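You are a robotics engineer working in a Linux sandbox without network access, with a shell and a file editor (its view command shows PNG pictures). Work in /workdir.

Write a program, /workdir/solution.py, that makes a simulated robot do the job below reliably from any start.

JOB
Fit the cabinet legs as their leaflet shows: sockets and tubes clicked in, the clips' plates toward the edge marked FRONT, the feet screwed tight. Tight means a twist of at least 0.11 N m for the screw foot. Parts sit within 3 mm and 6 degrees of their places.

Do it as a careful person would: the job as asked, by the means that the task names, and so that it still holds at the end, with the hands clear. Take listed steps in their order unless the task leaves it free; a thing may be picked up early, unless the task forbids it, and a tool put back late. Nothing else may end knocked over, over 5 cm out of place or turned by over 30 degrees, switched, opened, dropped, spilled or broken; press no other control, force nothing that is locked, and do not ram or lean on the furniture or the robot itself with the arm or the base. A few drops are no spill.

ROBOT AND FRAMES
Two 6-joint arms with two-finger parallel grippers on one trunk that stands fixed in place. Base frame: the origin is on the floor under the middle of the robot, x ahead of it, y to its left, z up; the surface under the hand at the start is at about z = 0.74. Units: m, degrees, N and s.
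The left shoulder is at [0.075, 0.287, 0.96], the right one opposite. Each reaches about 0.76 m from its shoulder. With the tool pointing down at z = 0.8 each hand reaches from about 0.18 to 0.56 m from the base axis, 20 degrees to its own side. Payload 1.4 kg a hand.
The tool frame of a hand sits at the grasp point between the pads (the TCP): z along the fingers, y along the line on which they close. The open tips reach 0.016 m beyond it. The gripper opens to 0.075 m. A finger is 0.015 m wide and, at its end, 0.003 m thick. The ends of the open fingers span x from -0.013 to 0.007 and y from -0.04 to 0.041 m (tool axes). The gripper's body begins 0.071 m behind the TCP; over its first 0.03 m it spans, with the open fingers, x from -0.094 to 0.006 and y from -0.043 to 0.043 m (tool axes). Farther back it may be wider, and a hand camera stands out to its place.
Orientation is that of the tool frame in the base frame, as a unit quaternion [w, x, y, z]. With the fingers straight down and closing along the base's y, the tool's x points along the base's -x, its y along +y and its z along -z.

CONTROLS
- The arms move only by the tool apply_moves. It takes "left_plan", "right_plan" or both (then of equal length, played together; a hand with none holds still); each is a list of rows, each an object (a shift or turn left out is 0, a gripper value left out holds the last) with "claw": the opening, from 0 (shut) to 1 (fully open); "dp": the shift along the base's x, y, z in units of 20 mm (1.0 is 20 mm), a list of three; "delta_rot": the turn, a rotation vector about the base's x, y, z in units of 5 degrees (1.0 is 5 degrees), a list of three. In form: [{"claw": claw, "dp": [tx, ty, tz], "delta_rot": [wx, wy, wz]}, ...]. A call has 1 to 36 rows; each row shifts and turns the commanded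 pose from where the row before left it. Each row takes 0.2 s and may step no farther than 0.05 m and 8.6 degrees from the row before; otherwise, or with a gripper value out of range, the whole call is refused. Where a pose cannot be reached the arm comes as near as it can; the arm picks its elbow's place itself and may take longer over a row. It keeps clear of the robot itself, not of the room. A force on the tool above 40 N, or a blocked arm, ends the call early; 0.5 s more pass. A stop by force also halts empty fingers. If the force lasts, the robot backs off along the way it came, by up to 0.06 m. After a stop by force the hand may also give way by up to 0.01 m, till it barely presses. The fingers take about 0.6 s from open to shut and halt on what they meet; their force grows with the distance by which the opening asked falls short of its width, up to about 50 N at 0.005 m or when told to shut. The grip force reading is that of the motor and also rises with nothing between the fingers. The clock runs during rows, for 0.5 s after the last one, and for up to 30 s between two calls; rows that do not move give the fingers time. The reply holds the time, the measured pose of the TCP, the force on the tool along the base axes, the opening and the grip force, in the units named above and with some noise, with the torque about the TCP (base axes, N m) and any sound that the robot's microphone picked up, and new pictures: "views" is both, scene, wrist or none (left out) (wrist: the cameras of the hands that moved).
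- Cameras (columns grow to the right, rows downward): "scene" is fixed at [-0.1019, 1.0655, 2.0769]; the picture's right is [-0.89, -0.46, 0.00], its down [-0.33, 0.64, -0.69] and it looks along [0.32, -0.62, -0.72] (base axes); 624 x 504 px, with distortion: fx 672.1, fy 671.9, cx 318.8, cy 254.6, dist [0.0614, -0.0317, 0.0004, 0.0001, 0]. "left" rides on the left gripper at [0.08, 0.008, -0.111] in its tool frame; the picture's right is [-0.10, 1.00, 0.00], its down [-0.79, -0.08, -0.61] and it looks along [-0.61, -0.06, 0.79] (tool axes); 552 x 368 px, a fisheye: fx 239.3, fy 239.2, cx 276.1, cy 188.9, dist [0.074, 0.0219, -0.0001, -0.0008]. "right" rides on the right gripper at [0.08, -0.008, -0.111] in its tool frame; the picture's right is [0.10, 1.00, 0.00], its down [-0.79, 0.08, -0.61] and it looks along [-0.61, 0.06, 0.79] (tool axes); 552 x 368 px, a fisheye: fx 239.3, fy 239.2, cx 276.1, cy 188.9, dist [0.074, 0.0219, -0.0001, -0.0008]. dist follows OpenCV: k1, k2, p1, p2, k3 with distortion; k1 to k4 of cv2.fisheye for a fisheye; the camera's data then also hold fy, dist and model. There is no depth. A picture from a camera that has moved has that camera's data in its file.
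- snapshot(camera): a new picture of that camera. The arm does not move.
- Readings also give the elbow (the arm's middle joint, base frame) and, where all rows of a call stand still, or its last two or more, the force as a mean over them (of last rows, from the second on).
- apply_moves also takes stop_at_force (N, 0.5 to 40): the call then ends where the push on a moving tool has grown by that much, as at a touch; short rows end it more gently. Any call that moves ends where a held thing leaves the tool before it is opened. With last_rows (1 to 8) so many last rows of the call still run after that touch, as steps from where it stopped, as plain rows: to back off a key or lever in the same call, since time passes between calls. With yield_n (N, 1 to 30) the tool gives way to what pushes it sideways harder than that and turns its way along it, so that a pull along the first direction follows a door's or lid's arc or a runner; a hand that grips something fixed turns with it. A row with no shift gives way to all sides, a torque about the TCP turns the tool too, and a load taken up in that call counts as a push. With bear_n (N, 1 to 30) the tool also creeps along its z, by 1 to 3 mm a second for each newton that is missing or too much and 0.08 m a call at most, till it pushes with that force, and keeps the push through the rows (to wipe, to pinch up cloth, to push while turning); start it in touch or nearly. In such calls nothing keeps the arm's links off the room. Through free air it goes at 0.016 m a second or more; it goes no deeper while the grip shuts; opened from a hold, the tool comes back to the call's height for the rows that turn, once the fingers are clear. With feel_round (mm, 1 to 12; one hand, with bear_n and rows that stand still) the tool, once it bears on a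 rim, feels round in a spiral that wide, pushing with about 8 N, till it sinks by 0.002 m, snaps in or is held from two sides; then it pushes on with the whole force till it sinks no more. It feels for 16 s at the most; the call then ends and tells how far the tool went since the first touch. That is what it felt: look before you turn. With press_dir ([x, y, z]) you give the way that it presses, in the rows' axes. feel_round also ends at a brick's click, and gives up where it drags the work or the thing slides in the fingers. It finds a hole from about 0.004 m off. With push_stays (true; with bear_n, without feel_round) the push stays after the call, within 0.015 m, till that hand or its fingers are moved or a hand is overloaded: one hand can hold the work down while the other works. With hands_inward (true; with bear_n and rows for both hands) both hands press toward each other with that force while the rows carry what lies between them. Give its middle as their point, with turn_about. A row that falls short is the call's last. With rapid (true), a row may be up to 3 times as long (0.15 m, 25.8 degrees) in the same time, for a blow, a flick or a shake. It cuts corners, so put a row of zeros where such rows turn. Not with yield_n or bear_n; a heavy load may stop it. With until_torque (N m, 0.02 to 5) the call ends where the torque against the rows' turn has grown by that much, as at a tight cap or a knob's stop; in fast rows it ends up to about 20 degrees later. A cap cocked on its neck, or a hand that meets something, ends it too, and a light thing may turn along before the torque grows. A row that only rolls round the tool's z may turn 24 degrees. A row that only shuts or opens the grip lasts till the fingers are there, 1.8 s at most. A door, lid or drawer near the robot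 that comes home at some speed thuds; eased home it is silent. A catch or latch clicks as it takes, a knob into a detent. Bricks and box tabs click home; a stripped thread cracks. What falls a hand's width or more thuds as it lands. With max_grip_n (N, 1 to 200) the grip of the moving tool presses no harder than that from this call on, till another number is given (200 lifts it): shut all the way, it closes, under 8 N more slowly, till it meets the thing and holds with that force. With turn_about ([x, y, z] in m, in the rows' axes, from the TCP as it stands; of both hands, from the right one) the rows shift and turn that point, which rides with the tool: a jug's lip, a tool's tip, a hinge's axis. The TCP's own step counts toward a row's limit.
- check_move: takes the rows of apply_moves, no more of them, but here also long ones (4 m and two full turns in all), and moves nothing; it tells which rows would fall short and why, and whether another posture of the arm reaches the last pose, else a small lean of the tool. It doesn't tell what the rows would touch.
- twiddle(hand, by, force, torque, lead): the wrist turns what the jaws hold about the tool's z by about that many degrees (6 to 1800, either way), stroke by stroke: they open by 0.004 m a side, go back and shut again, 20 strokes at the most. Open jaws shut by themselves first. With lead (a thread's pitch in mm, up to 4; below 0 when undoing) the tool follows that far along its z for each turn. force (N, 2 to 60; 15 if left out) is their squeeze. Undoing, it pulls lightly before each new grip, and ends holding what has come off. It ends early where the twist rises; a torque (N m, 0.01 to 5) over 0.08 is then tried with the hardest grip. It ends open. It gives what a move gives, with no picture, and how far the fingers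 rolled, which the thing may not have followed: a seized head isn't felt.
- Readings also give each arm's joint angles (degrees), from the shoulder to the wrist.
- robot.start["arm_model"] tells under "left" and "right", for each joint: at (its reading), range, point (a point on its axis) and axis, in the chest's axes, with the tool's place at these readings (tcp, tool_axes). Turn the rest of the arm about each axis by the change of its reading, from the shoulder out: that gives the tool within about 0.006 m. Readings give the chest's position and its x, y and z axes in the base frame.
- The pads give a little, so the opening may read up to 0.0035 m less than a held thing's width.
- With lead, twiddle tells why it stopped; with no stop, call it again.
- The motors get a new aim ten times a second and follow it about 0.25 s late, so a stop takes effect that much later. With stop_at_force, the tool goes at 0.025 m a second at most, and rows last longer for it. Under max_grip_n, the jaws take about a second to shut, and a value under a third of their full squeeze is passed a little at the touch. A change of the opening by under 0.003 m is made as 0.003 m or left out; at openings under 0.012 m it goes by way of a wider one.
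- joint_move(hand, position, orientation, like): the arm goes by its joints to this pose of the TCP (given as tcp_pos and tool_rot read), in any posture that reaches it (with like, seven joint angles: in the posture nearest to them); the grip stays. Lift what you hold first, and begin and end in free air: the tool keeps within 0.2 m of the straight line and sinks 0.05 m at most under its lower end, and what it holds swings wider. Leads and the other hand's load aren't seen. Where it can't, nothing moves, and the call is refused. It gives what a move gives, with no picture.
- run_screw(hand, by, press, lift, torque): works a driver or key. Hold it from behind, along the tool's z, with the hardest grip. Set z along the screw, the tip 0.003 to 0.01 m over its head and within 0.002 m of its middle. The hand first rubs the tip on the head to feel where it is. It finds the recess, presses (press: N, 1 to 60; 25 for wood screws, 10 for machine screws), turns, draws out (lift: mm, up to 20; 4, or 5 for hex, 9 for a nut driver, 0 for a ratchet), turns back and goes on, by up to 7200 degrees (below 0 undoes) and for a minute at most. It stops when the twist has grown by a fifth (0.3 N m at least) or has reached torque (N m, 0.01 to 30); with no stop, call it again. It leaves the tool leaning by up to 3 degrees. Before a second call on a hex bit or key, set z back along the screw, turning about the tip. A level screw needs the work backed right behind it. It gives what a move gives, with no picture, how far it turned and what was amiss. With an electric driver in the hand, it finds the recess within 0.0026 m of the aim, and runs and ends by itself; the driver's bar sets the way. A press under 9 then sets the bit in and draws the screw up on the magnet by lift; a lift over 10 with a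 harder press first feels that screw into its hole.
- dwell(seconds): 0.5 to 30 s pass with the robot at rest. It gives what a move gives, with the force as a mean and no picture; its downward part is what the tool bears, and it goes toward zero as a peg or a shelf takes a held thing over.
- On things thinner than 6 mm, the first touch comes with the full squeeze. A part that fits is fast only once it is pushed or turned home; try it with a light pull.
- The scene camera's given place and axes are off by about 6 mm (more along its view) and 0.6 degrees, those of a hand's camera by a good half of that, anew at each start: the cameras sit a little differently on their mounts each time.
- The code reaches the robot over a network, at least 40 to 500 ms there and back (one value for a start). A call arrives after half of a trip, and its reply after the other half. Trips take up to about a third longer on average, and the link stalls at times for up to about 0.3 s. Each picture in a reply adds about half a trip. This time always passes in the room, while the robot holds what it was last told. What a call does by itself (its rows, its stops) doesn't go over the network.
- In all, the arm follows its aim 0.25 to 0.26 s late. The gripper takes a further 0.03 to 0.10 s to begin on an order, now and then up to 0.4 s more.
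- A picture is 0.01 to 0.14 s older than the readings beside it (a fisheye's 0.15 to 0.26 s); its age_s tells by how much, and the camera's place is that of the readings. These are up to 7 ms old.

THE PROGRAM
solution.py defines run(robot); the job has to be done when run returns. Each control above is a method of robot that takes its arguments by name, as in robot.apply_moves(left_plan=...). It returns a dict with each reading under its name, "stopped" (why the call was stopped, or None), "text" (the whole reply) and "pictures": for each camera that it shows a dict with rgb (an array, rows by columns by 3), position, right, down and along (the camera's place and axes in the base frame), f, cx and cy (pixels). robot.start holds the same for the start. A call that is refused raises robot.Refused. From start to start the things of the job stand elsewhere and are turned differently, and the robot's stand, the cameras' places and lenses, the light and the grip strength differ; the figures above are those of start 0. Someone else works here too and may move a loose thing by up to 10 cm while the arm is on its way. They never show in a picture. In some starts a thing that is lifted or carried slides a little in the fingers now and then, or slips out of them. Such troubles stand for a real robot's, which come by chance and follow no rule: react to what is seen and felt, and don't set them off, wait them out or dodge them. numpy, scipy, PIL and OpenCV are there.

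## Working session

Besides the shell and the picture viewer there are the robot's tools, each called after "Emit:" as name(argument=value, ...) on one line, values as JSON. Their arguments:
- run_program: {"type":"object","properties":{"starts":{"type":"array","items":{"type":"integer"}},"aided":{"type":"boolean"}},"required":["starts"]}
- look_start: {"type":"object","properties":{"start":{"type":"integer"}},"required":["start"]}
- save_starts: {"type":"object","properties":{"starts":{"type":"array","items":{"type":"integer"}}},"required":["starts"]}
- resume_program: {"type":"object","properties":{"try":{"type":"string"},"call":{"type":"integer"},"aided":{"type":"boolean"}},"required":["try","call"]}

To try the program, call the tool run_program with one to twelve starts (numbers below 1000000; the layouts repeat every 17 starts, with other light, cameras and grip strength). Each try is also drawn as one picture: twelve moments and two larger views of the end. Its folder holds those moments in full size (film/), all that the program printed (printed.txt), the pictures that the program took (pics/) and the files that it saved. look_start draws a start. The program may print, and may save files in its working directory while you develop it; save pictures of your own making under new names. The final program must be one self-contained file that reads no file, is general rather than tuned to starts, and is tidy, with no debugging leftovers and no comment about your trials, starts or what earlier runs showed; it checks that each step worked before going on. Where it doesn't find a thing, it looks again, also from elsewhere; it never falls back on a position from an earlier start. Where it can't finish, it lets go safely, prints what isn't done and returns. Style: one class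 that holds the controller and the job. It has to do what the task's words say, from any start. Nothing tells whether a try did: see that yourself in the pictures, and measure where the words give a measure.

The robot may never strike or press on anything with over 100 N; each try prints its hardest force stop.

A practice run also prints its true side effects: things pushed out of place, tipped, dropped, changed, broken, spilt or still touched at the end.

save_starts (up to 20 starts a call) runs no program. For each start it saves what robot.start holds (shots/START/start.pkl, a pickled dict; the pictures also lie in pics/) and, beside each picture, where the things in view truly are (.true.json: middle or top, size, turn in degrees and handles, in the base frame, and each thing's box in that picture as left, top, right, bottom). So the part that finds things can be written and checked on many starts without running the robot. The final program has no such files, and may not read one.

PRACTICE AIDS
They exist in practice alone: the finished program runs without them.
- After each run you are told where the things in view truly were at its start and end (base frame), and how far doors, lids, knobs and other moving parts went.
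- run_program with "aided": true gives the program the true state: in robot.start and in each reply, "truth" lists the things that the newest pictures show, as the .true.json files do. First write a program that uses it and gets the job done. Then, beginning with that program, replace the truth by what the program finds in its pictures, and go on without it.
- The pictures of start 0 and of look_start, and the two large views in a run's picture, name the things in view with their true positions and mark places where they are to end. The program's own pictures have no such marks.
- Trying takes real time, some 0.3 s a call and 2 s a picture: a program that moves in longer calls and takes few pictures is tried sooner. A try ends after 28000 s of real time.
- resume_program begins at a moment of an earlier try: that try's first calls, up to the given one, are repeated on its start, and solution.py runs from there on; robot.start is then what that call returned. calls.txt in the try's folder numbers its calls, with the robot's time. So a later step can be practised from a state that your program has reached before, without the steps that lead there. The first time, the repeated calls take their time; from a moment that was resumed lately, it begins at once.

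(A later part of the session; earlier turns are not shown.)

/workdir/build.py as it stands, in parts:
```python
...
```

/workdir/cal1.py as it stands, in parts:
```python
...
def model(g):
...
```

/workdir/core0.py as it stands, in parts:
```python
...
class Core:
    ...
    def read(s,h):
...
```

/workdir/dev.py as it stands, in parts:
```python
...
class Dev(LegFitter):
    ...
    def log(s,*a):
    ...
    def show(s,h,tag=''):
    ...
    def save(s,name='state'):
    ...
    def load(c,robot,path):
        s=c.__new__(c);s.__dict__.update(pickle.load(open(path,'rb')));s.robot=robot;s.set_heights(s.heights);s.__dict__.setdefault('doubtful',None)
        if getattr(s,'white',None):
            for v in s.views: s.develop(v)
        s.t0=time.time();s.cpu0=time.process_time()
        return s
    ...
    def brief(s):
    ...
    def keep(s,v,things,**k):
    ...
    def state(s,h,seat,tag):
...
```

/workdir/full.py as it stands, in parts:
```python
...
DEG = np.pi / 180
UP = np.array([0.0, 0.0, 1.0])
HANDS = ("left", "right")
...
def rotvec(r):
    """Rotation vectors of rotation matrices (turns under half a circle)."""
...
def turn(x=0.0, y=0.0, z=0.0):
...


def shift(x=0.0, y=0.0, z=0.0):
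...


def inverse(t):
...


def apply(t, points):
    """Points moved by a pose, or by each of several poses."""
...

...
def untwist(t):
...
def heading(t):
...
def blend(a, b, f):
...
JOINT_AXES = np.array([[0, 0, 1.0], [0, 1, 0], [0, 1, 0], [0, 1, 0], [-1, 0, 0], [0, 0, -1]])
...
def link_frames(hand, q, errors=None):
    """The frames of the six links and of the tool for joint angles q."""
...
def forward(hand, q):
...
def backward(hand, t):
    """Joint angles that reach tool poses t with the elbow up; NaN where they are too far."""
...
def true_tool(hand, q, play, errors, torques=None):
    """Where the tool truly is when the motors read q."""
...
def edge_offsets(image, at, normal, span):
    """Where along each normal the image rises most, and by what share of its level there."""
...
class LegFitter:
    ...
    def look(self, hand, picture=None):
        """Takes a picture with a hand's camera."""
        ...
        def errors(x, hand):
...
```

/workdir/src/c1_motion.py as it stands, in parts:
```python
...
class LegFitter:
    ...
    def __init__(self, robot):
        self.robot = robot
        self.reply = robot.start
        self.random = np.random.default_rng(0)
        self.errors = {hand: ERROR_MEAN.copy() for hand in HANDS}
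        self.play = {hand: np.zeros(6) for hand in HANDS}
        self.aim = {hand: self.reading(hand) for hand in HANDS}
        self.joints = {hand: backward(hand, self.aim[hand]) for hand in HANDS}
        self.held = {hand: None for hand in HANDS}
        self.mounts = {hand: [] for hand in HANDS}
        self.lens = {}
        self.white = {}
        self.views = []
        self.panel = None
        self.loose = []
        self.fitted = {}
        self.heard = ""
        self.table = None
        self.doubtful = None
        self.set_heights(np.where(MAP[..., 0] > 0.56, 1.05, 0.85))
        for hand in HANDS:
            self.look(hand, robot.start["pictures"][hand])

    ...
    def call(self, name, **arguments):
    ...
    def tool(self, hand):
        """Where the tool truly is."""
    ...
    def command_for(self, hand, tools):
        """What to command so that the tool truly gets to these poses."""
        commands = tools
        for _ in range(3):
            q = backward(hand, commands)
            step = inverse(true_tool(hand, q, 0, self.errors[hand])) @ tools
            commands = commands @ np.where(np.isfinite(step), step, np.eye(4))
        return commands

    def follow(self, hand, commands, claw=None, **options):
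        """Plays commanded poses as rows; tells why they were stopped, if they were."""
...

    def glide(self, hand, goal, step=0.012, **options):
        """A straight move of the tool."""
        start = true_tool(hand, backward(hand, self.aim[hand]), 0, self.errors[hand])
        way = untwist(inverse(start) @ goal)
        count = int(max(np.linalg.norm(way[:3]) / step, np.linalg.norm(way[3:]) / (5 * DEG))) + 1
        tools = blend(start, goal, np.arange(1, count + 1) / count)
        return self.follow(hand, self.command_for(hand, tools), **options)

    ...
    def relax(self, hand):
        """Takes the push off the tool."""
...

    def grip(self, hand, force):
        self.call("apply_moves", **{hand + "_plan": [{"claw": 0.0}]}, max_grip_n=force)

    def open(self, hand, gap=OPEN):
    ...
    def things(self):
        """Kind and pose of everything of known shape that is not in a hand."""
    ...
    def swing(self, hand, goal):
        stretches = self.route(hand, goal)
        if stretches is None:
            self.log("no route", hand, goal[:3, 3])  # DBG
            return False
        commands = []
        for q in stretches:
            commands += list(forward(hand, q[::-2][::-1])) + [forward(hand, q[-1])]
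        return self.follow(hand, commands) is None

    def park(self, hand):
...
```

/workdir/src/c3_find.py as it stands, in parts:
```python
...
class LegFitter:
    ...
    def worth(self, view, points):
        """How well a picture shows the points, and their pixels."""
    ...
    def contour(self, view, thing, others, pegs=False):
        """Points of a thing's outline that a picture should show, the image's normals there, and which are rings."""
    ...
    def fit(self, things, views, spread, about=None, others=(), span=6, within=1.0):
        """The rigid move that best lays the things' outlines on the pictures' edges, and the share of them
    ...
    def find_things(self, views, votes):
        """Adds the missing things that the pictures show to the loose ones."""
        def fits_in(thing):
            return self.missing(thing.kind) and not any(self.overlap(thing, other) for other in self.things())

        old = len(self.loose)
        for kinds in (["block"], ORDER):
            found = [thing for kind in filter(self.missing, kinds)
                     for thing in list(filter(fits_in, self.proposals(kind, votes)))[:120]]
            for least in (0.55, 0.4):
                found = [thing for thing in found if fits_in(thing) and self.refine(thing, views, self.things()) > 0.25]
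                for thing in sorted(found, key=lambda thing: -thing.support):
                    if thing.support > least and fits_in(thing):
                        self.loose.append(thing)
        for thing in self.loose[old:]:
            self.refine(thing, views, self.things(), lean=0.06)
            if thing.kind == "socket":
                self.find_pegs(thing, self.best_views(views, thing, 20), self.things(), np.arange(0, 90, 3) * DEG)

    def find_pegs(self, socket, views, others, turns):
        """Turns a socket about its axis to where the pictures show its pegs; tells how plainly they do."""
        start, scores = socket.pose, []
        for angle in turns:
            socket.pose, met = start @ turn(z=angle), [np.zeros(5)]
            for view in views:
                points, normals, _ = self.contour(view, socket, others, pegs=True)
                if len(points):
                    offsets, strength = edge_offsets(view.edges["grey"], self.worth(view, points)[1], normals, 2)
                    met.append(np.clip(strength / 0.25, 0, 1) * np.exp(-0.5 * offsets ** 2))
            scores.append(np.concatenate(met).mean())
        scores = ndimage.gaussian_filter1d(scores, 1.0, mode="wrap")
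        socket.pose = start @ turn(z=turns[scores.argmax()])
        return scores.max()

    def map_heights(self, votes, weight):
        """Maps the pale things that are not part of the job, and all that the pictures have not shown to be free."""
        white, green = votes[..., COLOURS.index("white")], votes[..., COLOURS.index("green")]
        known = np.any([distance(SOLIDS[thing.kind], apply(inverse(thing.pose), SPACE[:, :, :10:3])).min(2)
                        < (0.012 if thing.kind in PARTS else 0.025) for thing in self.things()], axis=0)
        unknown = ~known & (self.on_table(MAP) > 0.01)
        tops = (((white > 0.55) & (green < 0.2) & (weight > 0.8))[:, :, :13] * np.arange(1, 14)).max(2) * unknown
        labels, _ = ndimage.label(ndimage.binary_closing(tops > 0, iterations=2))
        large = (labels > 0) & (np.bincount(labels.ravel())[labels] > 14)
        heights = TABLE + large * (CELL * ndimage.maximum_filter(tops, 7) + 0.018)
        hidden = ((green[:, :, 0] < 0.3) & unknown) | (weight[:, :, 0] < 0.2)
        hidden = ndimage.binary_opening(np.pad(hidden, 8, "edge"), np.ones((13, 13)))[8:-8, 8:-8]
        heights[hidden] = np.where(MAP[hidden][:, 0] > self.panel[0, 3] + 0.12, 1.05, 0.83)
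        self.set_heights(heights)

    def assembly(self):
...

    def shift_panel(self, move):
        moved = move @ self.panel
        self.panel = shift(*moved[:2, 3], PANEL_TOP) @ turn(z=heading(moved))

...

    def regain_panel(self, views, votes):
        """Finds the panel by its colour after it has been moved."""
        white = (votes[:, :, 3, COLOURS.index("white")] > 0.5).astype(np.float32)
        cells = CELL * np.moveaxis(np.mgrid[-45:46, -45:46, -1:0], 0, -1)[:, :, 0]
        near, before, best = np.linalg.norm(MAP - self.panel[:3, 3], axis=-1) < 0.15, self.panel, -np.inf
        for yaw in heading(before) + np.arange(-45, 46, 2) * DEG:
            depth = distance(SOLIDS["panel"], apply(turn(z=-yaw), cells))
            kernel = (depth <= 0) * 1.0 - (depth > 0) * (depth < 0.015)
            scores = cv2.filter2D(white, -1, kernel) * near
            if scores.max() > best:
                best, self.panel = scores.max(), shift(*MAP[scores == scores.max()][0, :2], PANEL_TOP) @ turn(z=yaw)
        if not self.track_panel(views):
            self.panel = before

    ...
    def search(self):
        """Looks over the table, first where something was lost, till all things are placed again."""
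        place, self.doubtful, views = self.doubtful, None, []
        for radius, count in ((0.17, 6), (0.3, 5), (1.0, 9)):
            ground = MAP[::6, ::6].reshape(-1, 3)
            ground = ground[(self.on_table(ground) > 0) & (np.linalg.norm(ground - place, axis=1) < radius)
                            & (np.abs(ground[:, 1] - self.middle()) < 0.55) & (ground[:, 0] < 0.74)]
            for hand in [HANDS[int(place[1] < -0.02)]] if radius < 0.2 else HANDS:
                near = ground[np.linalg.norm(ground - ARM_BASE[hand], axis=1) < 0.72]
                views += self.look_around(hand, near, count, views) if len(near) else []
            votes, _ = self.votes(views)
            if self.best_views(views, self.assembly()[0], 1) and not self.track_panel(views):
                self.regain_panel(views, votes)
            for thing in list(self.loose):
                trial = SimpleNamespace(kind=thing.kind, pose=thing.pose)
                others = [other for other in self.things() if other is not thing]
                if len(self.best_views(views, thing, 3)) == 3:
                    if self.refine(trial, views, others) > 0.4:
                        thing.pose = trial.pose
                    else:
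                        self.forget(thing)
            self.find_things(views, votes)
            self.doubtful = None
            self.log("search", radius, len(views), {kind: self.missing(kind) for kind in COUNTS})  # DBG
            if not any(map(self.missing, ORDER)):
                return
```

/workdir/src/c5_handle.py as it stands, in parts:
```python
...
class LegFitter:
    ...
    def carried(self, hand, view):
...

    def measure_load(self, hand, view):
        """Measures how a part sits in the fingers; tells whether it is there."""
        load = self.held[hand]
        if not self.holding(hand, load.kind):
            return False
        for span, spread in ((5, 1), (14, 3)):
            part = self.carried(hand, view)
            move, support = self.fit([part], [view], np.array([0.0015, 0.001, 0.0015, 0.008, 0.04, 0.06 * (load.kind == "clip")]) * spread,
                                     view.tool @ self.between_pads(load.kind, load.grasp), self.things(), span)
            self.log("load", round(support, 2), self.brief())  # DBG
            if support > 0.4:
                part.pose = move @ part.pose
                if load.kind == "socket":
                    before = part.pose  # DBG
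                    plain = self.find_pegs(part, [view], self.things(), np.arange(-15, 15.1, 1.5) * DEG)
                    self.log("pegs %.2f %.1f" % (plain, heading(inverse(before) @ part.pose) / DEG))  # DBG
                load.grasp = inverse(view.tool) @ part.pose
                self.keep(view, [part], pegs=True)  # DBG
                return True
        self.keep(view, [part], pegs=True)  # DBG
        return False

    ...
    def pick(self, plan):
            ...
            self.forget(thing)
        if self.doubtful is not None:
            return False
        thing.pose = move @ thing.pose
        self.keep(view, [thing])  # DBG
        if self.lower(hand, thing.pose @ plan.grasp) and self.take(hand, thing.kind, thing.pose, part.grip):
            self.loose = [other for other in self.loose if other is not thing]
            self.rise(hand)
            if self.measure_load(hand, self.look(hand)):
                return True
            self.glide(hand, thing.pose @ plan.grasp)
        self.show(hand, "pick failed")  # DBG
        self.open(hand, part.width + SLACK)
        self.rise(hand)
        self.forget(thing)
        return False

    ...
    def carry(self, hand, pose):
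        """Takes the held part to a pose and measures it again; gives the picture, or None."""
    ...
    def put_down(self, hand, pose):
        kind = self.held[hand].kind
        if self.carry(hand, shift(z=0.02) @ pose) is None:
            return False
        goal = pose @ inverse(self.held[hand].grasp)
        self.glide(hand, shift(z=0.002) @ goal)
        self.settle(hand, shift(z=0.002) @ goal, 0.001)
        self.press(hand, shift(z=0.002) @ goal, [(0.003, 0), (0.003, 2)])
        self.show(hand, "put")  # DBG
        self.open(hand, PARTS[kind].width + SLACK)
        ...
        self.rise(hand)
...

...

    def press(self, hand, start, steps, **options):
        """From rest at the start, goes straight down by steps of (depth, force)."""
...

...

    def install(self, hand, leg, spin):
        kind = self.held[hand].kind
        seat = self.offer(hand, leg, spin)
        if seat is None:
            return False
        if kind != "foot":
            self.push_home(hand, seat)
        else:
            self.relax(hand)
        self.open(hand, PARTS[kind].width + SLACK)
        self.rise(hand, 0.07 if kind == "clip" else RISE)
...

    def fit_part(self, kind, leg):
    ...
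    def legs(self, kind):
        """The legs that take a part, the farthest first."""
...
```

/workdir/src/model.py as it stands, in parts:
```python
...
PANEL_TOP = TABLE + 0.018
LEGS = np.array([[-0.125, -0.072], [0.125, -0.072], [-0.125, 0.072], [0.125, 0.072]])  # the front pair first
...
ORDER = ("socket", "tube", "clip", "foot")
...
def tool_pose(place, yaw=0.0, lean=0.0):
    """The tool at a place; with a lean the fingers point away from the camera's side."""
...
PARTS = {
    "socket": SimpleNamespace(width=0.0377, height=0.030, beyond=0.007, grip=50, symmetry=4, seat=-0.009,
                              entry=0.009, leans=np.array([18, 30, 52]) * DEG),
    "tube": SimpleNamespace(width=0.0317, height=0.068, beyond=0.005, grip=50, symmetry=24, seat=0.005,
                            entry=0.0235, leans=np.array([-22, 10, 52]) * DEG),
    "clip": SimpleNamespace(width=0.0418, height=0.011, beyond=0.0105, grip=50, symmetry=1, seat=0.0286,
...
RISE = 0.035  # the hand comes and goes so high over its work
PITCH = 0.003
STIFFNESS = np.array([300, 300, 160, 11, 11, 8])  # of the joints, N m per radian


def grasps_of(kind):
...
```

```bash
cd /workdir && sed -n '121,175p' runs/021_start34/dbg.txt | grep -v " panel \| pegs" | cut -c1-170
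```

```text
#307 722s    push 8 [-2.2  0.9 -3.6] [-0.2  0.3  0.1] lag [-3.7 -2.7 -3.9] F [-4.6, -3.8, 17.1] Tz 0.14 gap 0.037 ['heard: snap']
#308 724s    relaxed [-1.9  1.4 -2.6] [-0.2  0.1  0.1] lag [-0.3 -0.6 -1.3] F [1.4, -3.0, 11.6] Tz 0.21 gap 0.037 
#311 726s local 0.62 -0.6 -0.2 0.0 0.0 -0.0 0.0 -0.0 | 0.4 0.3 0.7 0.2 0.2 0.2 0.2
#311 726s inspect socket 3 0.79 -0.1 -0.0 0.0 -0.0 -0.0 -0.0 0.0 | 0.2 0.3 0.3 0.2 0.2 0.0 0.2
#311 726s plan socket 0 ('left', np.float64(0.3), 20)
#315 742s pick left socket [0.5696 0.2519 0.7404] 0.65 0.0 1.5 0.0 -0.0 -0.1 -0.0 -0.0 | 0.5 0.3 0.6 0.2 0.3 0.0 0.2
#321 749s lowered [-1.2 -0.1  0.7 -0.1 -0.2  0.1] left [569.9 253.2 777.1] lag [-0.5 -1.6  1.2] F [6.2, -0.6, -1.7] T [0.02, 0.02, 0.01] gap 0.056 0.0 []
#324 751s load 0.63 1.5 0.6 -0.1 -0.0 -1.5 -0.0 -0.2 | 0.7 0.2 0.5 0.3 0.6 0.0 0.2
#324 751s choice 0.3 2.4
#326 756s load 0.59 0.4 -0.1 -0.2 0.1 0.1 -0.0 -0.0 | 0.6 0.1 0.5 0.3 0.6 0.0 0.2
#326 756s local 0.69 0.0 -0.0 -0.1 -0.0 0.0 -0.0 -0.0 | 0.4 0.3 0.6 0.2 0.2 0.2 0.2
#332 763s    start [ 0.8 -0.5 11.7] [-0.  -0.2  0.2] lag [ 0.6 -0.1  1.4] F [-2.3, 1.8, 0.0] Tz -0.02 gap 0.037 
#333 764s    offered [-0.5  0.6  3.6] [ 0.3  0.2 -0. ] lag [-2.5 -0.2 -2.8] F [-3.9, 2.7, 9.2] Tz -0.12 gap 0.037 
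#334 765s    push 8 [-1.7  1.1 -2.2] [ 0.2  0.1 -0. ] lag [-5.8  1.8 -2.6] F [1.0, 0.9, 15.5] Tz -0.19 gap 0.037 ['heard: snap']
#335 767s    relaxed [-0.8  0.6 -1.8] [ 0.2  0.  -0.1] lag [-0.9  0.5 -0.7] F [-2.5, 1.6, 11.5] Tz -0.11 gap 0.037 
#338 769s local 0.57 0.2 -0.1 -0.0 -0.0 -0.0 0.1 0.0 | 0.9 0.3 0.7 0.2 0.2 0.2 0.2
#338 769s inspect socket 0 0.76 0.2 -0.3 -0.5 0.1 0.2 0.0 0.1 | 0.2 0.2 0.3 0.2 0.2 0.0 0.2
#338 769s plan socket 1 ('right', np.float64(0.3), 20)
#342 784s pick right socket [0.4192 0.0332 0.758 ] 0.05 -0.3 0.7 0.0 -0.0 -0.0 0.0 0.0 | 0.6 0.8 0.7 0.3 0.3 0.0 0.2
#355 819s search 0.17 6 {'socket': 0, 'tube': 0, 'foot': 0, 'clip': 0, 'block': 0}
#355 819s plan socket 1 ('left', np.float64(0.3), 20)
#358 829s pick left socket [0.4019 0.0242 0.7579] 0.76 -0.4 -0.1 -0.3 -0.1 -0.1 -0.0 -0.1 | 0.5 0.3 0.5 0.2 0.3 0.0 0.2
#364 836s lowered [ 0.7 -0.2  1.1 -0.   0.  -0. ] left [400.   24.7 793.2] lag [1.7 0.1 4.1] F [-0.2, -0.3, -1.3] T [-0.07, -0.03, -0.03] gap 0.056 0.1 []
#367 839s load 0.68 2.3 0.5 0.6 0.1 -0.9 0.0 -0.1 | 0.6 0.1 0.5 0.3 0.6 0.0 0.2
#367 839s choice 0.3 2.4
#369 844s load 0.67 0.4 -0.0 -0.3 -0.0 0.1 -0.0 0.0 | 0.6 0.2 0.5 0.4 0.6 0.0 0.2
#369 844s local 0.63 -0.1 0.2 -0.1 -0.0 0.0 0.0 -0.0 | 0.5 0.4 0.6 0.2 0.2 0.2 0.2
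#372 847s    start [ 0.1  0.2 11.6] [-0.1 -0.3 -0.2] lag [ 0.  -2.3  1.8] F [-7.1, 7.4, -0.4] Tz 0.03 gap 0.036 
#373 848s    offered [-3.   2.6  5.6] [ 0.4  0.7 -0.1] lag [ 1.1 -1.6 -6.7] F [-4.1, 7.3, 13.2] Tz 0.0 gap 0.036 
#374 850s    push 8 [-5.9  6.7  0.5] [ 0.7  1.  -0.1] lag [ 0.7  1.8 -9.7] F [3.5, -1.5, 28.5] Tz -0.09 gap 0.036 
#375 851s    push 14 [-6.9  8.4 -4. ] [ 0.4  0.6 -0.2] lag [ -1.8   7.7 -11.4] F [4.5, -2.2, 32.3] Tz -0.12 gap 0.036 
#376 852s STOP left [ 331.3 -100.5  789.6] lag [0. 0. 0.] F [-2.3, 4.3, 13.3] T [0.17, 0.16, -0.05] gap 0.036 50.2 ['stops so far: 1, the hardest at 41 N', 'stopped in ro
#376 852s    push 20 [-3.6  3.6  4. ] [-1.  -0.4 -0.2] lag [0. 0. 0.] F [-2.3, 4.3, 13.3] Tz -0.05 gap 0.036 ['stops so far: 1, the hardest at 41 N', 'stopped in row 2 (l
#377 853s STOP left [ 332.5 -102.2  790.7] lag [0. 0. 0.] F [3.7, -3.4, 16.0] T [0.23, 0.2, -0.03] gap 0.036 49.6 ['stops so far: 2, the hardest at 43 N', 'stopped in row
#377 853s    push 26 [-2.3  1.9  5. ] [-1.2 -0.5 -0.3] lag [0. 0. 0.] F [3.7, -3.4, 16.0] Tz -0.03 gap 0.036 ['stops so far: 2, the hardest at 43 N', 'stopped in row 2 (l
#378 854s STOP left [ 331.7 -101.   790. ] lag [0. 0. 0.] F [3.2, -5.0, 13.0] T [0.22, 0.18, -0.02] gap 0.036 49.9 ['stops so far: 3, the hardest at 48 N', 'stopped in ro
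#378 854s    push 32 [-3.2  3.1  4.4] [-1.1 -0.4 -0.3] lag [0. 0. 0.] F [3.2, -5.0, 13.0] Tz -0.02 gap 0.036 ['stops so far: 3, the hardest at 48 N', 'stopped in row 3 (l
#379 855s    relaxed [-3.1  3.   4.4] [-1.1 -0.5 -0.3] lag [0.  0.1 0. ] F [3.6, -4.6, 13.5] Tz -0.01 gap 0.036 ['stops so far: 3, the hardest at 48 N']
#382 858s local 0.42 0.2 -0.3 0.1 0.0 -0.0 -0.0 0.0 | 0.8 0.8 0.6 0.2 0.2 0.2 0.2
```

```bash
cd /workdir
python3 - <<'E'
p='/workdir/src/c1_motion.py';s=open(p).read()
a=s.index('    def glide(');b=s.index('    def grip(')
s=s[:a]+'''    def steer(self, hand, tools, push=0.0, **options):
        """Leads the tool through poses. The commands run ahead by the joints' friction, and bend the soft joints
        just so far that the tool, if it is held at these poses, pushes straight down with so many newtons."""
        q = backward(hand, self.command_for(hand, tools))
        if not np.isfinite(q).all():
            return "out of reach"
        leads = [np.clip((backward(hand, self.aim[hand]) - self.joints[hand]) / DRAG, -1, 1)]
        for step in np.diff(q, axis=0, prepend=self.joints[hand][None]):
            leads.append(np.clip(np.nan_to_num(leads[-1]) + self.keen * step / DRAG, -1, 1))
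        links = link_frames(hand, q)
        levers = np.stack([(links[j][:, :3, :3] @ JOINT_AXES[j]
                            * np.cross(UP, links[6][:, :3, 3] - links[j][:, :3, 3])).sum(-1) for j in range(6)], -1)
        self.lead[hand] = DRAG * leads[-1]
        return self.follow(hand, forward(hand, q + DRAG * leads[1:] + np.c_[push] * levers / STIFFNESS), **options)

    def glide(self, hand, goal, push=0.0, step=0.012):
        """A straight move of the tool."""
        start = self.tool(hand)
        way = untwist(inverse(start) @ goal)
        count = int(max(np.linalg.norm(way[:3]) / step, np.linalg.norm(way[3:]) / (5 * DEG))) + 1
        return self.steer(hand, blend(start, goal, np.arange(1, count + 1) / count), push)

    def trim(self, hand):
        """In free air, brings the aim as it is reckoned here into line with where the arm has come to rest."""
        aim, rest = self.aim[hand], forward(hand, self.joints[hand] + self.lead[hand])
        self.aim[hand] = blend(aim, rest, self.gain if np.linalg.norm(aim[:3, 3] - rest[:3, 3]) < 0.004 else 1.0)

    def settle(self, hand, goal, within=0.0005):
        """Tries again and again to bring the tool to rest at the goal."""
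        for _ in range(6):
            miss = np.linalg.norm((goal[:3, 3] - self.tool(hand)[:3, 3]) * [1, 1, 0.5])
            if not within < miss < 0.008:
                return
            self.trim(hand)
            self.glide(hand, goal)

'''+s[b:]
s=s.replace("true_tool(hand, q, 0, self.errors[hand])) @ tools","true_tool(hand, q, self.play[hand], self.errors[hand])) @ tools")
s=s.replace("        self.held = {","        self.lead = {hand: np.zeros(6) for hand in HANDS}\n        self.held = {")
open(p,'w').write(s)
p='/workdir/src/model.py';s=open(p).read()
s=s.replace("# of the joints, N m per radian\n","# of the joints, N m per radian\nDRAG = np.array([0.08, 0.24, 0.15, 0.6, 0.56, 0.66]) * DEG  # how far friction holds each joint behind its aim\n")
open(p,'w').write(s)
p='/workdir/dev.py';s=open(p).read()
s=s.replace("s.__dict__.setdefault('doubtful',None)","s.__dict__.setdefault('doubtful',None);s.__dict__.setdefault('lead',{h:np.zeros(6) for h in HANDS})")
open(p,'w').write(s)
E
python3 build.py
cat > solution.py <<'E'
import sys,os;sys.path.insert(0,'/workdir')
from dev import *
def run(robot):
    s=Dev(robot);h='right';R={}
    def err(g): return (s.tool(h)[:3,3]-g[:3,3])*1e3
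    for rep in range(7):
        goal=tool_pose([s.random.uniform(.33,.5),s.random.uniform(-.35,-.1),.92],s.random.uniform(-.4,.6),s.random.uniform(0,.5))
        for name,keen,gain,mode in [('A',8,.3,0),('B',3,.3,0),('C',3,.6,0),('D',8,.3,1),('E',3,.6,1)]:
            s.keen,s.gain=keen,gain
            s.glide(h,shift(*s.random.normal(0,.01,2),.03)@goal,step=.03);s.trim(h)
            s.glide(h,shift(z=.012)@goal);E=[]
            if mode==0:
                s.trim(h);s.glide(h,shift(z=.002)@goal);E.append(err(goal));c=s.calls;s.settle(h,shift(z=.002)@goal);E.append(err(goal));n=s.calls-c
                s.glide(h,goal);E.append(err(goal))
            else:
                n=0
                for z in(.008,.006,.004,.002,0):
                    s.trim(h);s.glide(h,shift(z=z)@goal);E.append(err(goal))
                E=E[-3:]
            s.glide(h,shift(z=-.003)@goal);E.append(err(goal))
            R.setdefault(name,[]).append((np.array(E),n))
    pickle.dump(R,open('R.pkl','wb'))
E
```

```text
(no output)
```

Emit:
run_program(starts=[34,36], aided=true)

```text
start 34: the program ran to its end; ended at 276 s after 308 calls; force stops 0; side effects: none; picture: runs/023_start34/film.png
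truly, at the start (base frame, m): cabinet floor panel middle [0.422, -0.001, 0.749], turned -101.0 degrees; plinth clip middle [0.289, 0.318, 0.751], turned 157.0 degrees; plinth clip middle [0.277, 0.241, 0.751], turned -96.0 degrees; leg socket middle [0.58, 0.339, 0.759], turned -115.0 degrees; leg tube middle [0.445, 0.237, 0.782], turned -73.0 degrees; screw foot middle [0.278, -0.299, 0.759], turned -65.0 degrees; leg socket middle [0.634, -0.274, 0.759], turned -96.0 degrees; leg tube middle [0.454, 0.308, 0.782], turned -85.0 degrees; screw foot middle [0.537, -0.353, 0.759], turned 65.0 degrees; leg socket middle [0.568, 0.247, 0.759], turned -81.0 degrees; leg tube middle [0.373, 0.271, 0.782], turned -88.0 degrees; screw foot middle [0.549, -0.438, 0.759], turned -87.0 degrees; leg socket middle [0.521, -0.259, 0.759], turned 128.0 degrees; leg tube middle [0.368, 0.341, 0.782], turned -71.0 degrees; screw foot middle [0.418, -0.415, 0.759], turned 55.0 degrees; green lever breaker middle [0.375, -0.49, 0.778], turned -93.0 degrees
truly, at the end (base frame, m): cabinet floor panel middle [0.422, -0.001, 0.749], turned -101.0 degrees; plinth clip middle [0.289, 0.318, 0.751], turned 157.0 degrees; plinth clip middle [0.277, 0.241, 0.751], turned -96.0 degrees; leg socket middle [0.58, 0.339, 0.759], turned -115.0 degrees; leg tube middle [0.445, 0.237, 0.782], turned -73.0 degrees; screw foot middle [0.278, -0.299, 0.759], turned -65.0 degrees; leg socket middle [0.634, -0.274, 0.759], turned -96.0 degrees; leg tube middle [0.454, 0.308, 0.782], turned -85.0 degrees; screw foot middle [0.537, -0.353, 0.759], turned 65.0 degrees; leg socket middle [0.568, 0.247, 0.759], turned -81.0 degrees; leg tube middle [0.373, 0.271, 0.782], turned -88.0 degrees; screw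 foot middle [0.549, -0.438, 0.759], turned -87.0 degrees; leg socket middle [0.521, -0.259, 0.759], turned 128.0 degrees; leg tube middle [0.368, 0.341, 0.782], turned -71.0 degrees; screw foot middle [0.418, -0.415, 0.759], turned 55.0 degrees; thick pine block middle [0.395, -0.28, 0.753], turned -90.0 degrees

start 36: the program ran to its end; ended at 264 s after 297 calls; force stops 0; side effects: none; picture: runs/023_start36/film.png
truly, at the start (base frame, m): cabinet floor panel middle [0.329, -0.097, 0.749], turned -97.0 degrees; plinth clip middle [0.24, 0.226, 0.751], turned 179.0 degrees; plinth clip middle [0.224, 0.127, 0.751], turned -93.0 degrees; leg socket middle [0.483, 0.23, 0.759], turned -112.0 degrees; leg tube middle [0.388, 0.132, 0.782], turned -72.0 degrees; screw foot middle [0.203, -0.44, 0.759], turned -152.0 degrees; leg socket middle [0.526, -0.509, 0.759], turned 123.0 degrees; leg tube middle [0.4, 0.235, 0.756], turned 159.0 degrees; screw foot middle [0.371, -0.528, 0.759], turned 133.0 degrees; leg socket middle [0.515, 0.068, 0.759], turned -87.0 degrees; leg tube middle [0.313, 0.133, 0.782], turned -85.0 degrees; screw foot middle [0.262, -0.4, 0.757], turned 17.0 degrees; leg socket middle [0.48, -0.345, 0.759], turned -74.0 degrees; leg tube middle [0.325, 0.225, 0.782], turned -90.0 degrees; screw foot middle [0.524, -0.25, 0.759], turned -79.0 degrees; thick pine block middle [0.345, -0.38, 0.753], turned -90.0 degrees
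truly, at the end (base frame, m): cabinet floor panel middle [0.329, -0.097, 0.749], turned -97.0 degrees; plinth clip middle [0.24, 0.226, 0.751], turned 179.0 degrees; plinth clip middle [0.224, 0.127, 0.751], turned -93.0 degrees; leg socket middle [0.483, 0.23, 0.759], turned -112.0 degrees; leg tube middle [0.388, 0.132, 0.782], turned -72.0 degrees; screw foot middle [0.203, -0.44, 0.759], turned -152.0 degrees; leg socket middle [0.526, -0.509, 0.759], turned 123.0 degrees; leg tube middle [0.4, 0.235, 0.756], turned 159.0 degrees; screw foot middle [0.371, -0.528, 0.759], turned 133.0 degrees; leg socket middle [0.515, 0.068, 0.759], turned -87.0 degrees; leg tube middle [0.313, 0.133, 0.782], turned -85.0 degrees; screw foot middle [0.262, -0.4, 0.757], turned 17.0 degrees; leg socket middle [0.48, -0.345, 0.759], turned -74.0 degrees; leg tube middle [0.325, 0.225, 0.782], turned -90.0 degrees; screw foot middle [0.524, -0.25, 0.759], turned -79.0 degrees; cabinet leg leaflet middle [0.686, -0.028, 0.873], turned -89.0 degrees
```

```bash
cd /workdir && python3 - <<'E'
import pickle,numpy as np,glob
np.set_printoptions(precision=2,suppress=True,linewidth=200)
R=[pickle.load(open(f,'rb')) for f in glob.glob('runs/023*/R.pkl')]
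for k in R[0]:
    E=np.array([e for r in R for e,n in r[k]]);print(k,'lateral rms',np.sqrt((E[...,:2]**2).sum(-1).mean(0)),'z',E[...,2].mean(0),E[...,2].std(0),'n',np.mean([n for r in R for e,n in r[k]]))
E
```

```text
A lateral rms [1.58 0.47 0.67 0.72] z [ 2.16  2.1   0.38 -2.74] [1.   0.38 0.73 0.54] n 3.0714285714285716
B lateral rms [1.82 0.9  1.01 0.73] z [ 2.34  2.11  0.39 -2.65] [0.91 0.65 0.98 0.78] n 4.357142857142857
C lateral rms [1.62 0.8  1.22 0.77] z [ 1.98  2.11  0.06 -2.84] [0.87 0.71 0.71 1.05] n 4.785714285714286
D lateral rms [0.78 0.86 0.82 0.64] z [ 4.11  2.15  0.14 -2.85] [0.68 0.83 0.78 0.64] n 0.0
E lateral rms [1.01 0.87 1.21 0.82] z [ 3.79  1.98 -0.   -2.55] [0.95 1.16 0.94 0.55] n 0.0
```

```bash
cd /workdir && python3 - <<'E'
p='/workdir/src/c1_motion.py';s=open(p).read()
s=s.replace("self.keen * step","8 * step").replace("self.gain if","0.3 if")
s=s.replace('''        commands = []
        for q in stretches:
            commands += list(forward(hand, q[::-2][::-1])) + [forward(hand, q[-1])]
        return self.follow(hand, commands) is None
''','''        q = np.vstack([q[::-2][::-1] for q in stretches])
        if self.steer(hand, true_tool(hand, q, self.play[hand], self.errors[hand])):
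            return False
        self.trim(hand)
        return True
''')
open(p,'w').write(s)

p='/workdir/src/model.py';s=open(p).read()
s=s.replace("leans=np.array([18, 30, 52])","leans=np.array([18, 35, 52])")
open(p,'w').write(s)

p='/workdir/src/c3_find.py';s=open(p).read()
a=s.index('    def find_pegs(');b=s.index('    def map_heights(')
s=s[:a]+'''    def find_pegs(self, socket, views, others, trust=0.0):
        """Turns a socket about its axis to where the pictures show its pegs, or leaves it if they show
        them less plainly than it is trusted."""
        turns, scores = np.arange(-45, 45, 1.5) * DEG, []
        for angle in turns:
            trial, met = SimpleNamespace(kind="socket", pose=socket.pose @ turn(z=angle)), [np.zeros(5)]
            for view in views:
                points, normals, _ = self.contour(view, trial, [other for other in others if other is not socket], True)
                if len(points):
                    offsets, strength = edge_offsets(view.edges["grey"], self.worth(view, points)[1], normals, 2)
                    met.append(np.clip(strength / 0.25, 0, 1) * np.exp(-0.5 * offsets ** 2))
            scores.append(np.concatenate(met).mean())
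        scores = ndimage.gaussian_filter1d(scores, 1.0, mode="wrap")
        self.peg_scores = scores  # DBG
        socket.pose = socket.pose @ turn(z=turns[np.argmax(scores + trust * np.exp(-0.5 * (turns / (7 * DEG)) ** 2))])

'''+s[b:]
s=s.replace("self.things(), np.arange(0, 90, 3) * DEG)","self.things())")
a=s.index('    def shift_panel(');b=s.index('    def regain_panel(')
s=s[:a]+'''    def assembly_on(self, panel):
        return [SimpleNamespace(kind=thing.kind, pose=panel @ inverse(self.panel) @ thing.pose) for thing in self.assembly()]

    def track_panel(self, views, others=()):
        """Follows the loose panel, with what is fitted to it; gives its pose as the pictures show it, or None."""
        panel = self.panel
        for span in (9, 4):
            move, support = self.fit(self.assembly_on(panel), views, [0.008, 0.008, 0.002, 0.007, 0.007, 0.04],
                                     others=self.loose + list(others), span=span)
            panel = move @ panel
        self.log("panel", round(support, 2), (untwist(inverse(self.panel) @ panel) * [1e3, 1e3, 1e3, 57, 57, 57]).round(1))  # DBG
        if support < 0.4:
            return None
        self.panel = shift(*panel[:2, 3], PANEL_TOP) @ turn(z=heading(panel))
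        return panel

'''+s[b:]
s=s.replace("if not self.track_panel(views):\n            self.panel = before","if self.track_panel(views) is None:\n            self.panel = before")
s=s.replace("and not self.track_panel(views):","and self.track_panel(views) is None:")
open(p,'w').write(s)

p='/workdir/src/c5_handle.py';s=open(p).read()
s=s.replace('''                part.pose = move @ part.pose
                if load.kind == "socket":
                    before = part.pose  # DBG
                    plain = self.find_pegs(part, [view], self.things(), np.arange(-15, 15.1, 1.5) * DEG)
                    self.log("pegs %.2f %.1f" % (plain, heading(inverse(before) @ part.pose) / DEG))  # DBG
''','''                part.pose = move @ part.pose
                if load.kind == "socket" and pegs:
                    before = part.pose  # DBG
                    self.find_pegs(part, [view], self.things(), 0.12)
                    self.log("pegs %.2f %.1f" % (self.peg_scores.max(), heading(inverse(before) @ part.pose) / DEG))  # DBG
''').replace("def measure_load(self, hand, view):","def measure_load(self, hand, view, pegs=False):").replace("if self.measure_load(hand, self.look(hand)):","if self.measure_load(hand, self.look(hand), pegs=True):")
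s=s.replace('''        self.glide(hand, goal)
        self.settle(hand, goal, 0.001)
        self.show(hand, "lowered %s" % (untwist(inverse(goal) @ self.tool(hand)) * [1e3, 1e3, 1e3, 57, 57, 57]).round(1))  # DBG
        return np.linalg.norm(self.tool(hand)[:3, 3] - goal[:3, 3]) < 0.003

    def rise(self, hand, height=RISE):
        self.glide(hand, shift(z=height) @ self.tool(hand))
''','''        self.settle(hand, shift(z=0.025) @ goal, 0.0012)
        self.glide(hand, goal, step=0.007)
        self.log("lowered", ((self.tool(hand) - goal)[:3, 3] * 1e3).round(1))  # DBG
        return np.linalg.norm(self.tool(hand)[:3, 3] - goal[:3, 3]) < 0.004

    def rise(self, hand, height=RISE):
        if not self.glide(hand, shift(z=height) @ self.tool(hand)):
            self.trim(hand)
''')
s=s.replace('''        self.glide(hand, shift(z=0.002) @ goal)
        self.settle(hand, shift(z=0.002) @ goal, 0.001)
        self.press(hand, shift(z=0.002) @ goal, [(0.003, 0), (0.003, 2)])
''','''        self.settle(hand, shift(z=0.005) @ goal, 0.0012)
        self.glide(hand, shift(z=-0.002) @ goal, step=0.003)
''')
a=s.index('    def press(');b=s.index('    def install(')
s=s[:a]+'''    def sight_leg(self, hand, leg, view, others=()):
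        """Follows the panel, and then a leg in particular; gives the panel's pose as seen there, or None."""
        others = list(others) + ([self.carried(hand, view)] if self.held[hand] else [])
        panel = self.track_panel([view], others)
        if panel is None:
            self.keep(view, self.assembly(), half=150, k=1)  # DBG
            self.doubtful = self.panel[:3, 3]
            return None
        move, support = self.fit(self.assembly_on(panel), [view], [0.0007, 0.0007, 0.0004, 0.002, 0.002, 0.002],
                                 panel @ shift(*LEGS[leg]), self.loose + others, 3, 0.06)
        self.log("local", round(support, 2), self.brief())  # DBG
        self.keep(view, self.assembly_on(move @ panel), others=others, at=apply(self.panel, [*LEGS[leg], 0.03]), half=75, k=2)  # DBG
        return move @ panel

    def misfit(self, hand, leg):
        """Looks how high the held part is over its seat, and how far aside it is if it stands on the rim."""
        kind, view = self.held[hand].kind, self.look(hand)
        panel = self.sight_leg(hand, leg, view) if self.measure_load(hand, view) else None
        if panel is None:
            return None
        part = self.carried(hand, view).pose
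        miss, sight = (part - panel @ self.seat(kind, leg))[:3, 3], (part - view.pose)[:3, 3]
        aside = miss + sight * (PARTS[kind].entry - miss[2]) / sight[2]
        self.log("   MISFIT", (miss * 1e3).round(1), (aside[:2] * 1e3).round(1), (rotvec((inverse(panel) @ part)[:3, :3] @ turn(z=-np.pi / 2 * np.round(heading(inverse(panel) @ part) / np.pi * 2))[:3, :3]) / DEG).round(1))  # DBG
        return np.append(aside[:2], miss[2])

    def offer(self, hand, leg, spin):
        """Sets the held part into the mouth of its place; gives how far it has still to go, or None."""
        kind = self.held[hand].kind
        part = PARTS[kind]
        view = self.carry(hand, shift(z=part.entry + 0.015) @ self.panel @ self.seat(kind, leg) @ spin)
        panel = view and self.sight_leg(hand, leg, view)
        if panel is None:
            return None
        seat, aside = panel @ self.seat(kind, leg) @ spin, np.zeros(2)
        for attempt, yaw in enumerate((0, 0, 0, 4, -4, 8, -8)):
            start = (shift(*aside, part.entry + 0.003) @ seat @ turn(z=yaw * DEG * (kind == "socket"))
                     @ inverse(self.held[hand].grasp))
            self.settle(hand, start)
            self.state(hand, seat, "start")  # DBG
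            self.glide(hand, shift(z=-0.011) @ start, step=0.002)
            self.state(hand, seat, "offered")  # DBG
            miss = self.misfit(hand, leg)
            if miss is not None and miss[2] > part.entry - 0.003 and attempt > 1:
                self.call("apply_moves", **{hand + "_plan": [{}] * 4}, bear_n=8, feel_round=4, press_dir=[0, 0, -1])
                self.state(hand, seat, "felt")  # DBG
                miss = self.misfit(hand, leg)
            if miss is not None and miss[2] < part.entry - 0.003:
                return miss[2]
            self.glide(hand, shift(z=0.01) @ start)
            if miss is None:
                return None
            aside -= 0.7 * np.clip(miss[:2], -0.003, 0.003)

    def push_home(self, hand, depth):
        """Pushes harder and harder till the part clicks, or sinks no more at its seat."""
        kind = self.held[hand].kind
        self.heard = ""
        goal = shift(z=-depth) @ self.tool(hand)
        seat = goal @ self.held[hand].grasp  # DBG
        for force in (6, 12, 18, 24, 30):
            stopped = self.glide(hand, goal, force, step=0.004)
            self.state(hand, seat, "push %d" % force)  # DBG
            if stopped or "snap" in self.heard or (kind == "clip" and force > 14):
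                break
        self.glide(hand, shift(z=0.003) @ self.tool(hand))
        self.state(hand, seat, "relaxed")  # DBG
        return "snap" in self.heard

    def inspect(self, hand, kind, leg, seat):
        """Looks at a part that has been fitted; gives its pose in the panel's frame, or None."""
        view = self.look(hand)
        panel = self.sight_leg(hand, leg, view, [SimpleNamespace(kind=kind, pose=self.panel @ seat)])
        if panel is None:
            return None
        part = SimpleNamespace(kind=kind, pose=panel @ seat)
        move, support = self.fit([part], [view], [0.0003, 0.0003, 0.004, 0.005, 0.005, 0.1 * (kind == "clip")],
                                 others=self.assembly_on(panel))
        self.log("INSPECT", kind, leg, round(support, 2), self.brief())  # DBG
        part.pose = move @ part.pose
        self.keep(view, [part], others=self.assembly_on(panel))  # DBG
        return inverse(panel) @ part.pose if support > 0.3 else None

'''+s[b:]
s=s.replace('''        seat = self.offer(hand, leg, spin)
        if seat is None:
            return False
        if kind != "foot":
            self.push_home(hand, seat)
        else:
            self.relax(hand)
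''','''        depth = self.offer(hand, leg, spin)
        if depth is None:
            return False
        if kind != "foot":
            self.push_home(hand, depth)
''')
open(p,'w').write(s)
p='/workdir/src/c1_motion.py';s=open(p).read()
s=s.replace('''        """Tries again and again to bring the tool to rest at the goal."""
        for _ in range(6):''','''        """A straight move through free air, corrected till the tool rests at the goal."""
        self.glide(hand, goal)
        for _ in range(6):''')
open(p,'w').write(s)
E
python3 build.py
cat > solution.py <<'E'
import sys,os;sys.path.insert(0,'/workdir')
from dev import *
def run(robot):
    st=os.getcwd().split('start')[-1].split('_')[0]
    s=Dev.load(robot,f'/workdir/sets/f{st}.pkl');s.views=s.views[-1:];s.calls=0
    for kind in ORDER:
        for leg in s.legs(kind):
            if not s.fit_part(kind,leg): s.log('FAILED',kind,leg);s.save();return
    s.save()
E
```

```text
(no output)
```

Emit:
resume_program(try="020_start34", call=86, aided=true)

```text
start 34: the program ran to its end; ended at 1111 s after 526 calls; force stops 0; side effects: wl block was pushed out of place; picture: runs/024_start34/film.png
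truly, at the start (base frame, m): cabinet floor panel middle [0.422, -0.001, 0.749], turned -101.0 degrees; plinth clip middle [0.289, 0.318, 0.751], turned 157.0 degrees; plinth clip middle [0.277, 0.241, 0.751], turned -96.0 degrees; leg socket middle [0.58, 0.339, 0.759], turned -115.0 degrees; leg tube middle [0.445, 0.237, 0.782], turned -73.0 degrees; screw foot middle [0.278, -0.299, 0.759], turned -65.0 degrees; leg socket middle [0.634, -0.274, 0.759], turned -96.0 degrees; leg tube middle [0.454, 0.308, 0.782], turned -85.0 degrees; screw foot middle [0.537, -0.353, 0.759], turned 65.0 degrees; leg socket middle [0.568, 0.247, 0.759], turned -81.0 degrees; leg tube middle [0.373, 0.271, 0.782], turned -88.0 degrees; screw foot middle [0.549, -0.438, 0.759], turned -87.0 degrees; leg socket middle [0.521, -0.259, 0.759], turned 128.0 degrees; leg tube middle [0.368, 0.341, 0.782], turned -71.0 degrees; screw foot middle [0.418, -0.415, 0.759], turned 55.0 degrees; green lever breaker middle [0.375, -0.49, 0.778], turned -93.0 degrees
truly, at the end (base frame, m): cabinet floor panel middle [0.42, 0.003, 0.749], turned -101.0 degrees; plinth clip middle [0.32, -0.106, 0.797], turned -99.0 degrees; plinth clip middle [0.367, 0.14, 0.797], turned -101.0 degrees; leg socket middle [0.516, 0.112, 0.767], turned -11.0 degrees; leg tube middle [0.516, 0.112, 0.805], turned -37.0 degrees; screw foot middle [0.395, -0.297, 0.764], turned 110.0 degrees; leg socket middle [0.384, -0.331, 0.759], turned -27.0 degrees; leg tube middle [0.461, -0.138, 0.8], turned 159.0 degrees; screw foot middle [0.516, 0.111, 0.858], turned -18.0 degrees; leg socket middle [0.374, 0.139, 0.767], turned -101.0 degrees; leg tube middle [0.327, -0.107, 0.805], turned -24.0 degrees; screw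 foot middle [0.374, 0.139, 0.858], turned 68.0 degrees; leg socket middle [0.327, -0.107, 0.767], turned 79.0 degrees; leg tube middle [0.374, 0.139, 0.805], turned -6.0 degrees; screw foot middle [0.328, -0.107, 0.858], turned 132.0 degrees; thick pine block middle [0.33, -0.404, 0.753], turned -115.0 degrees
```

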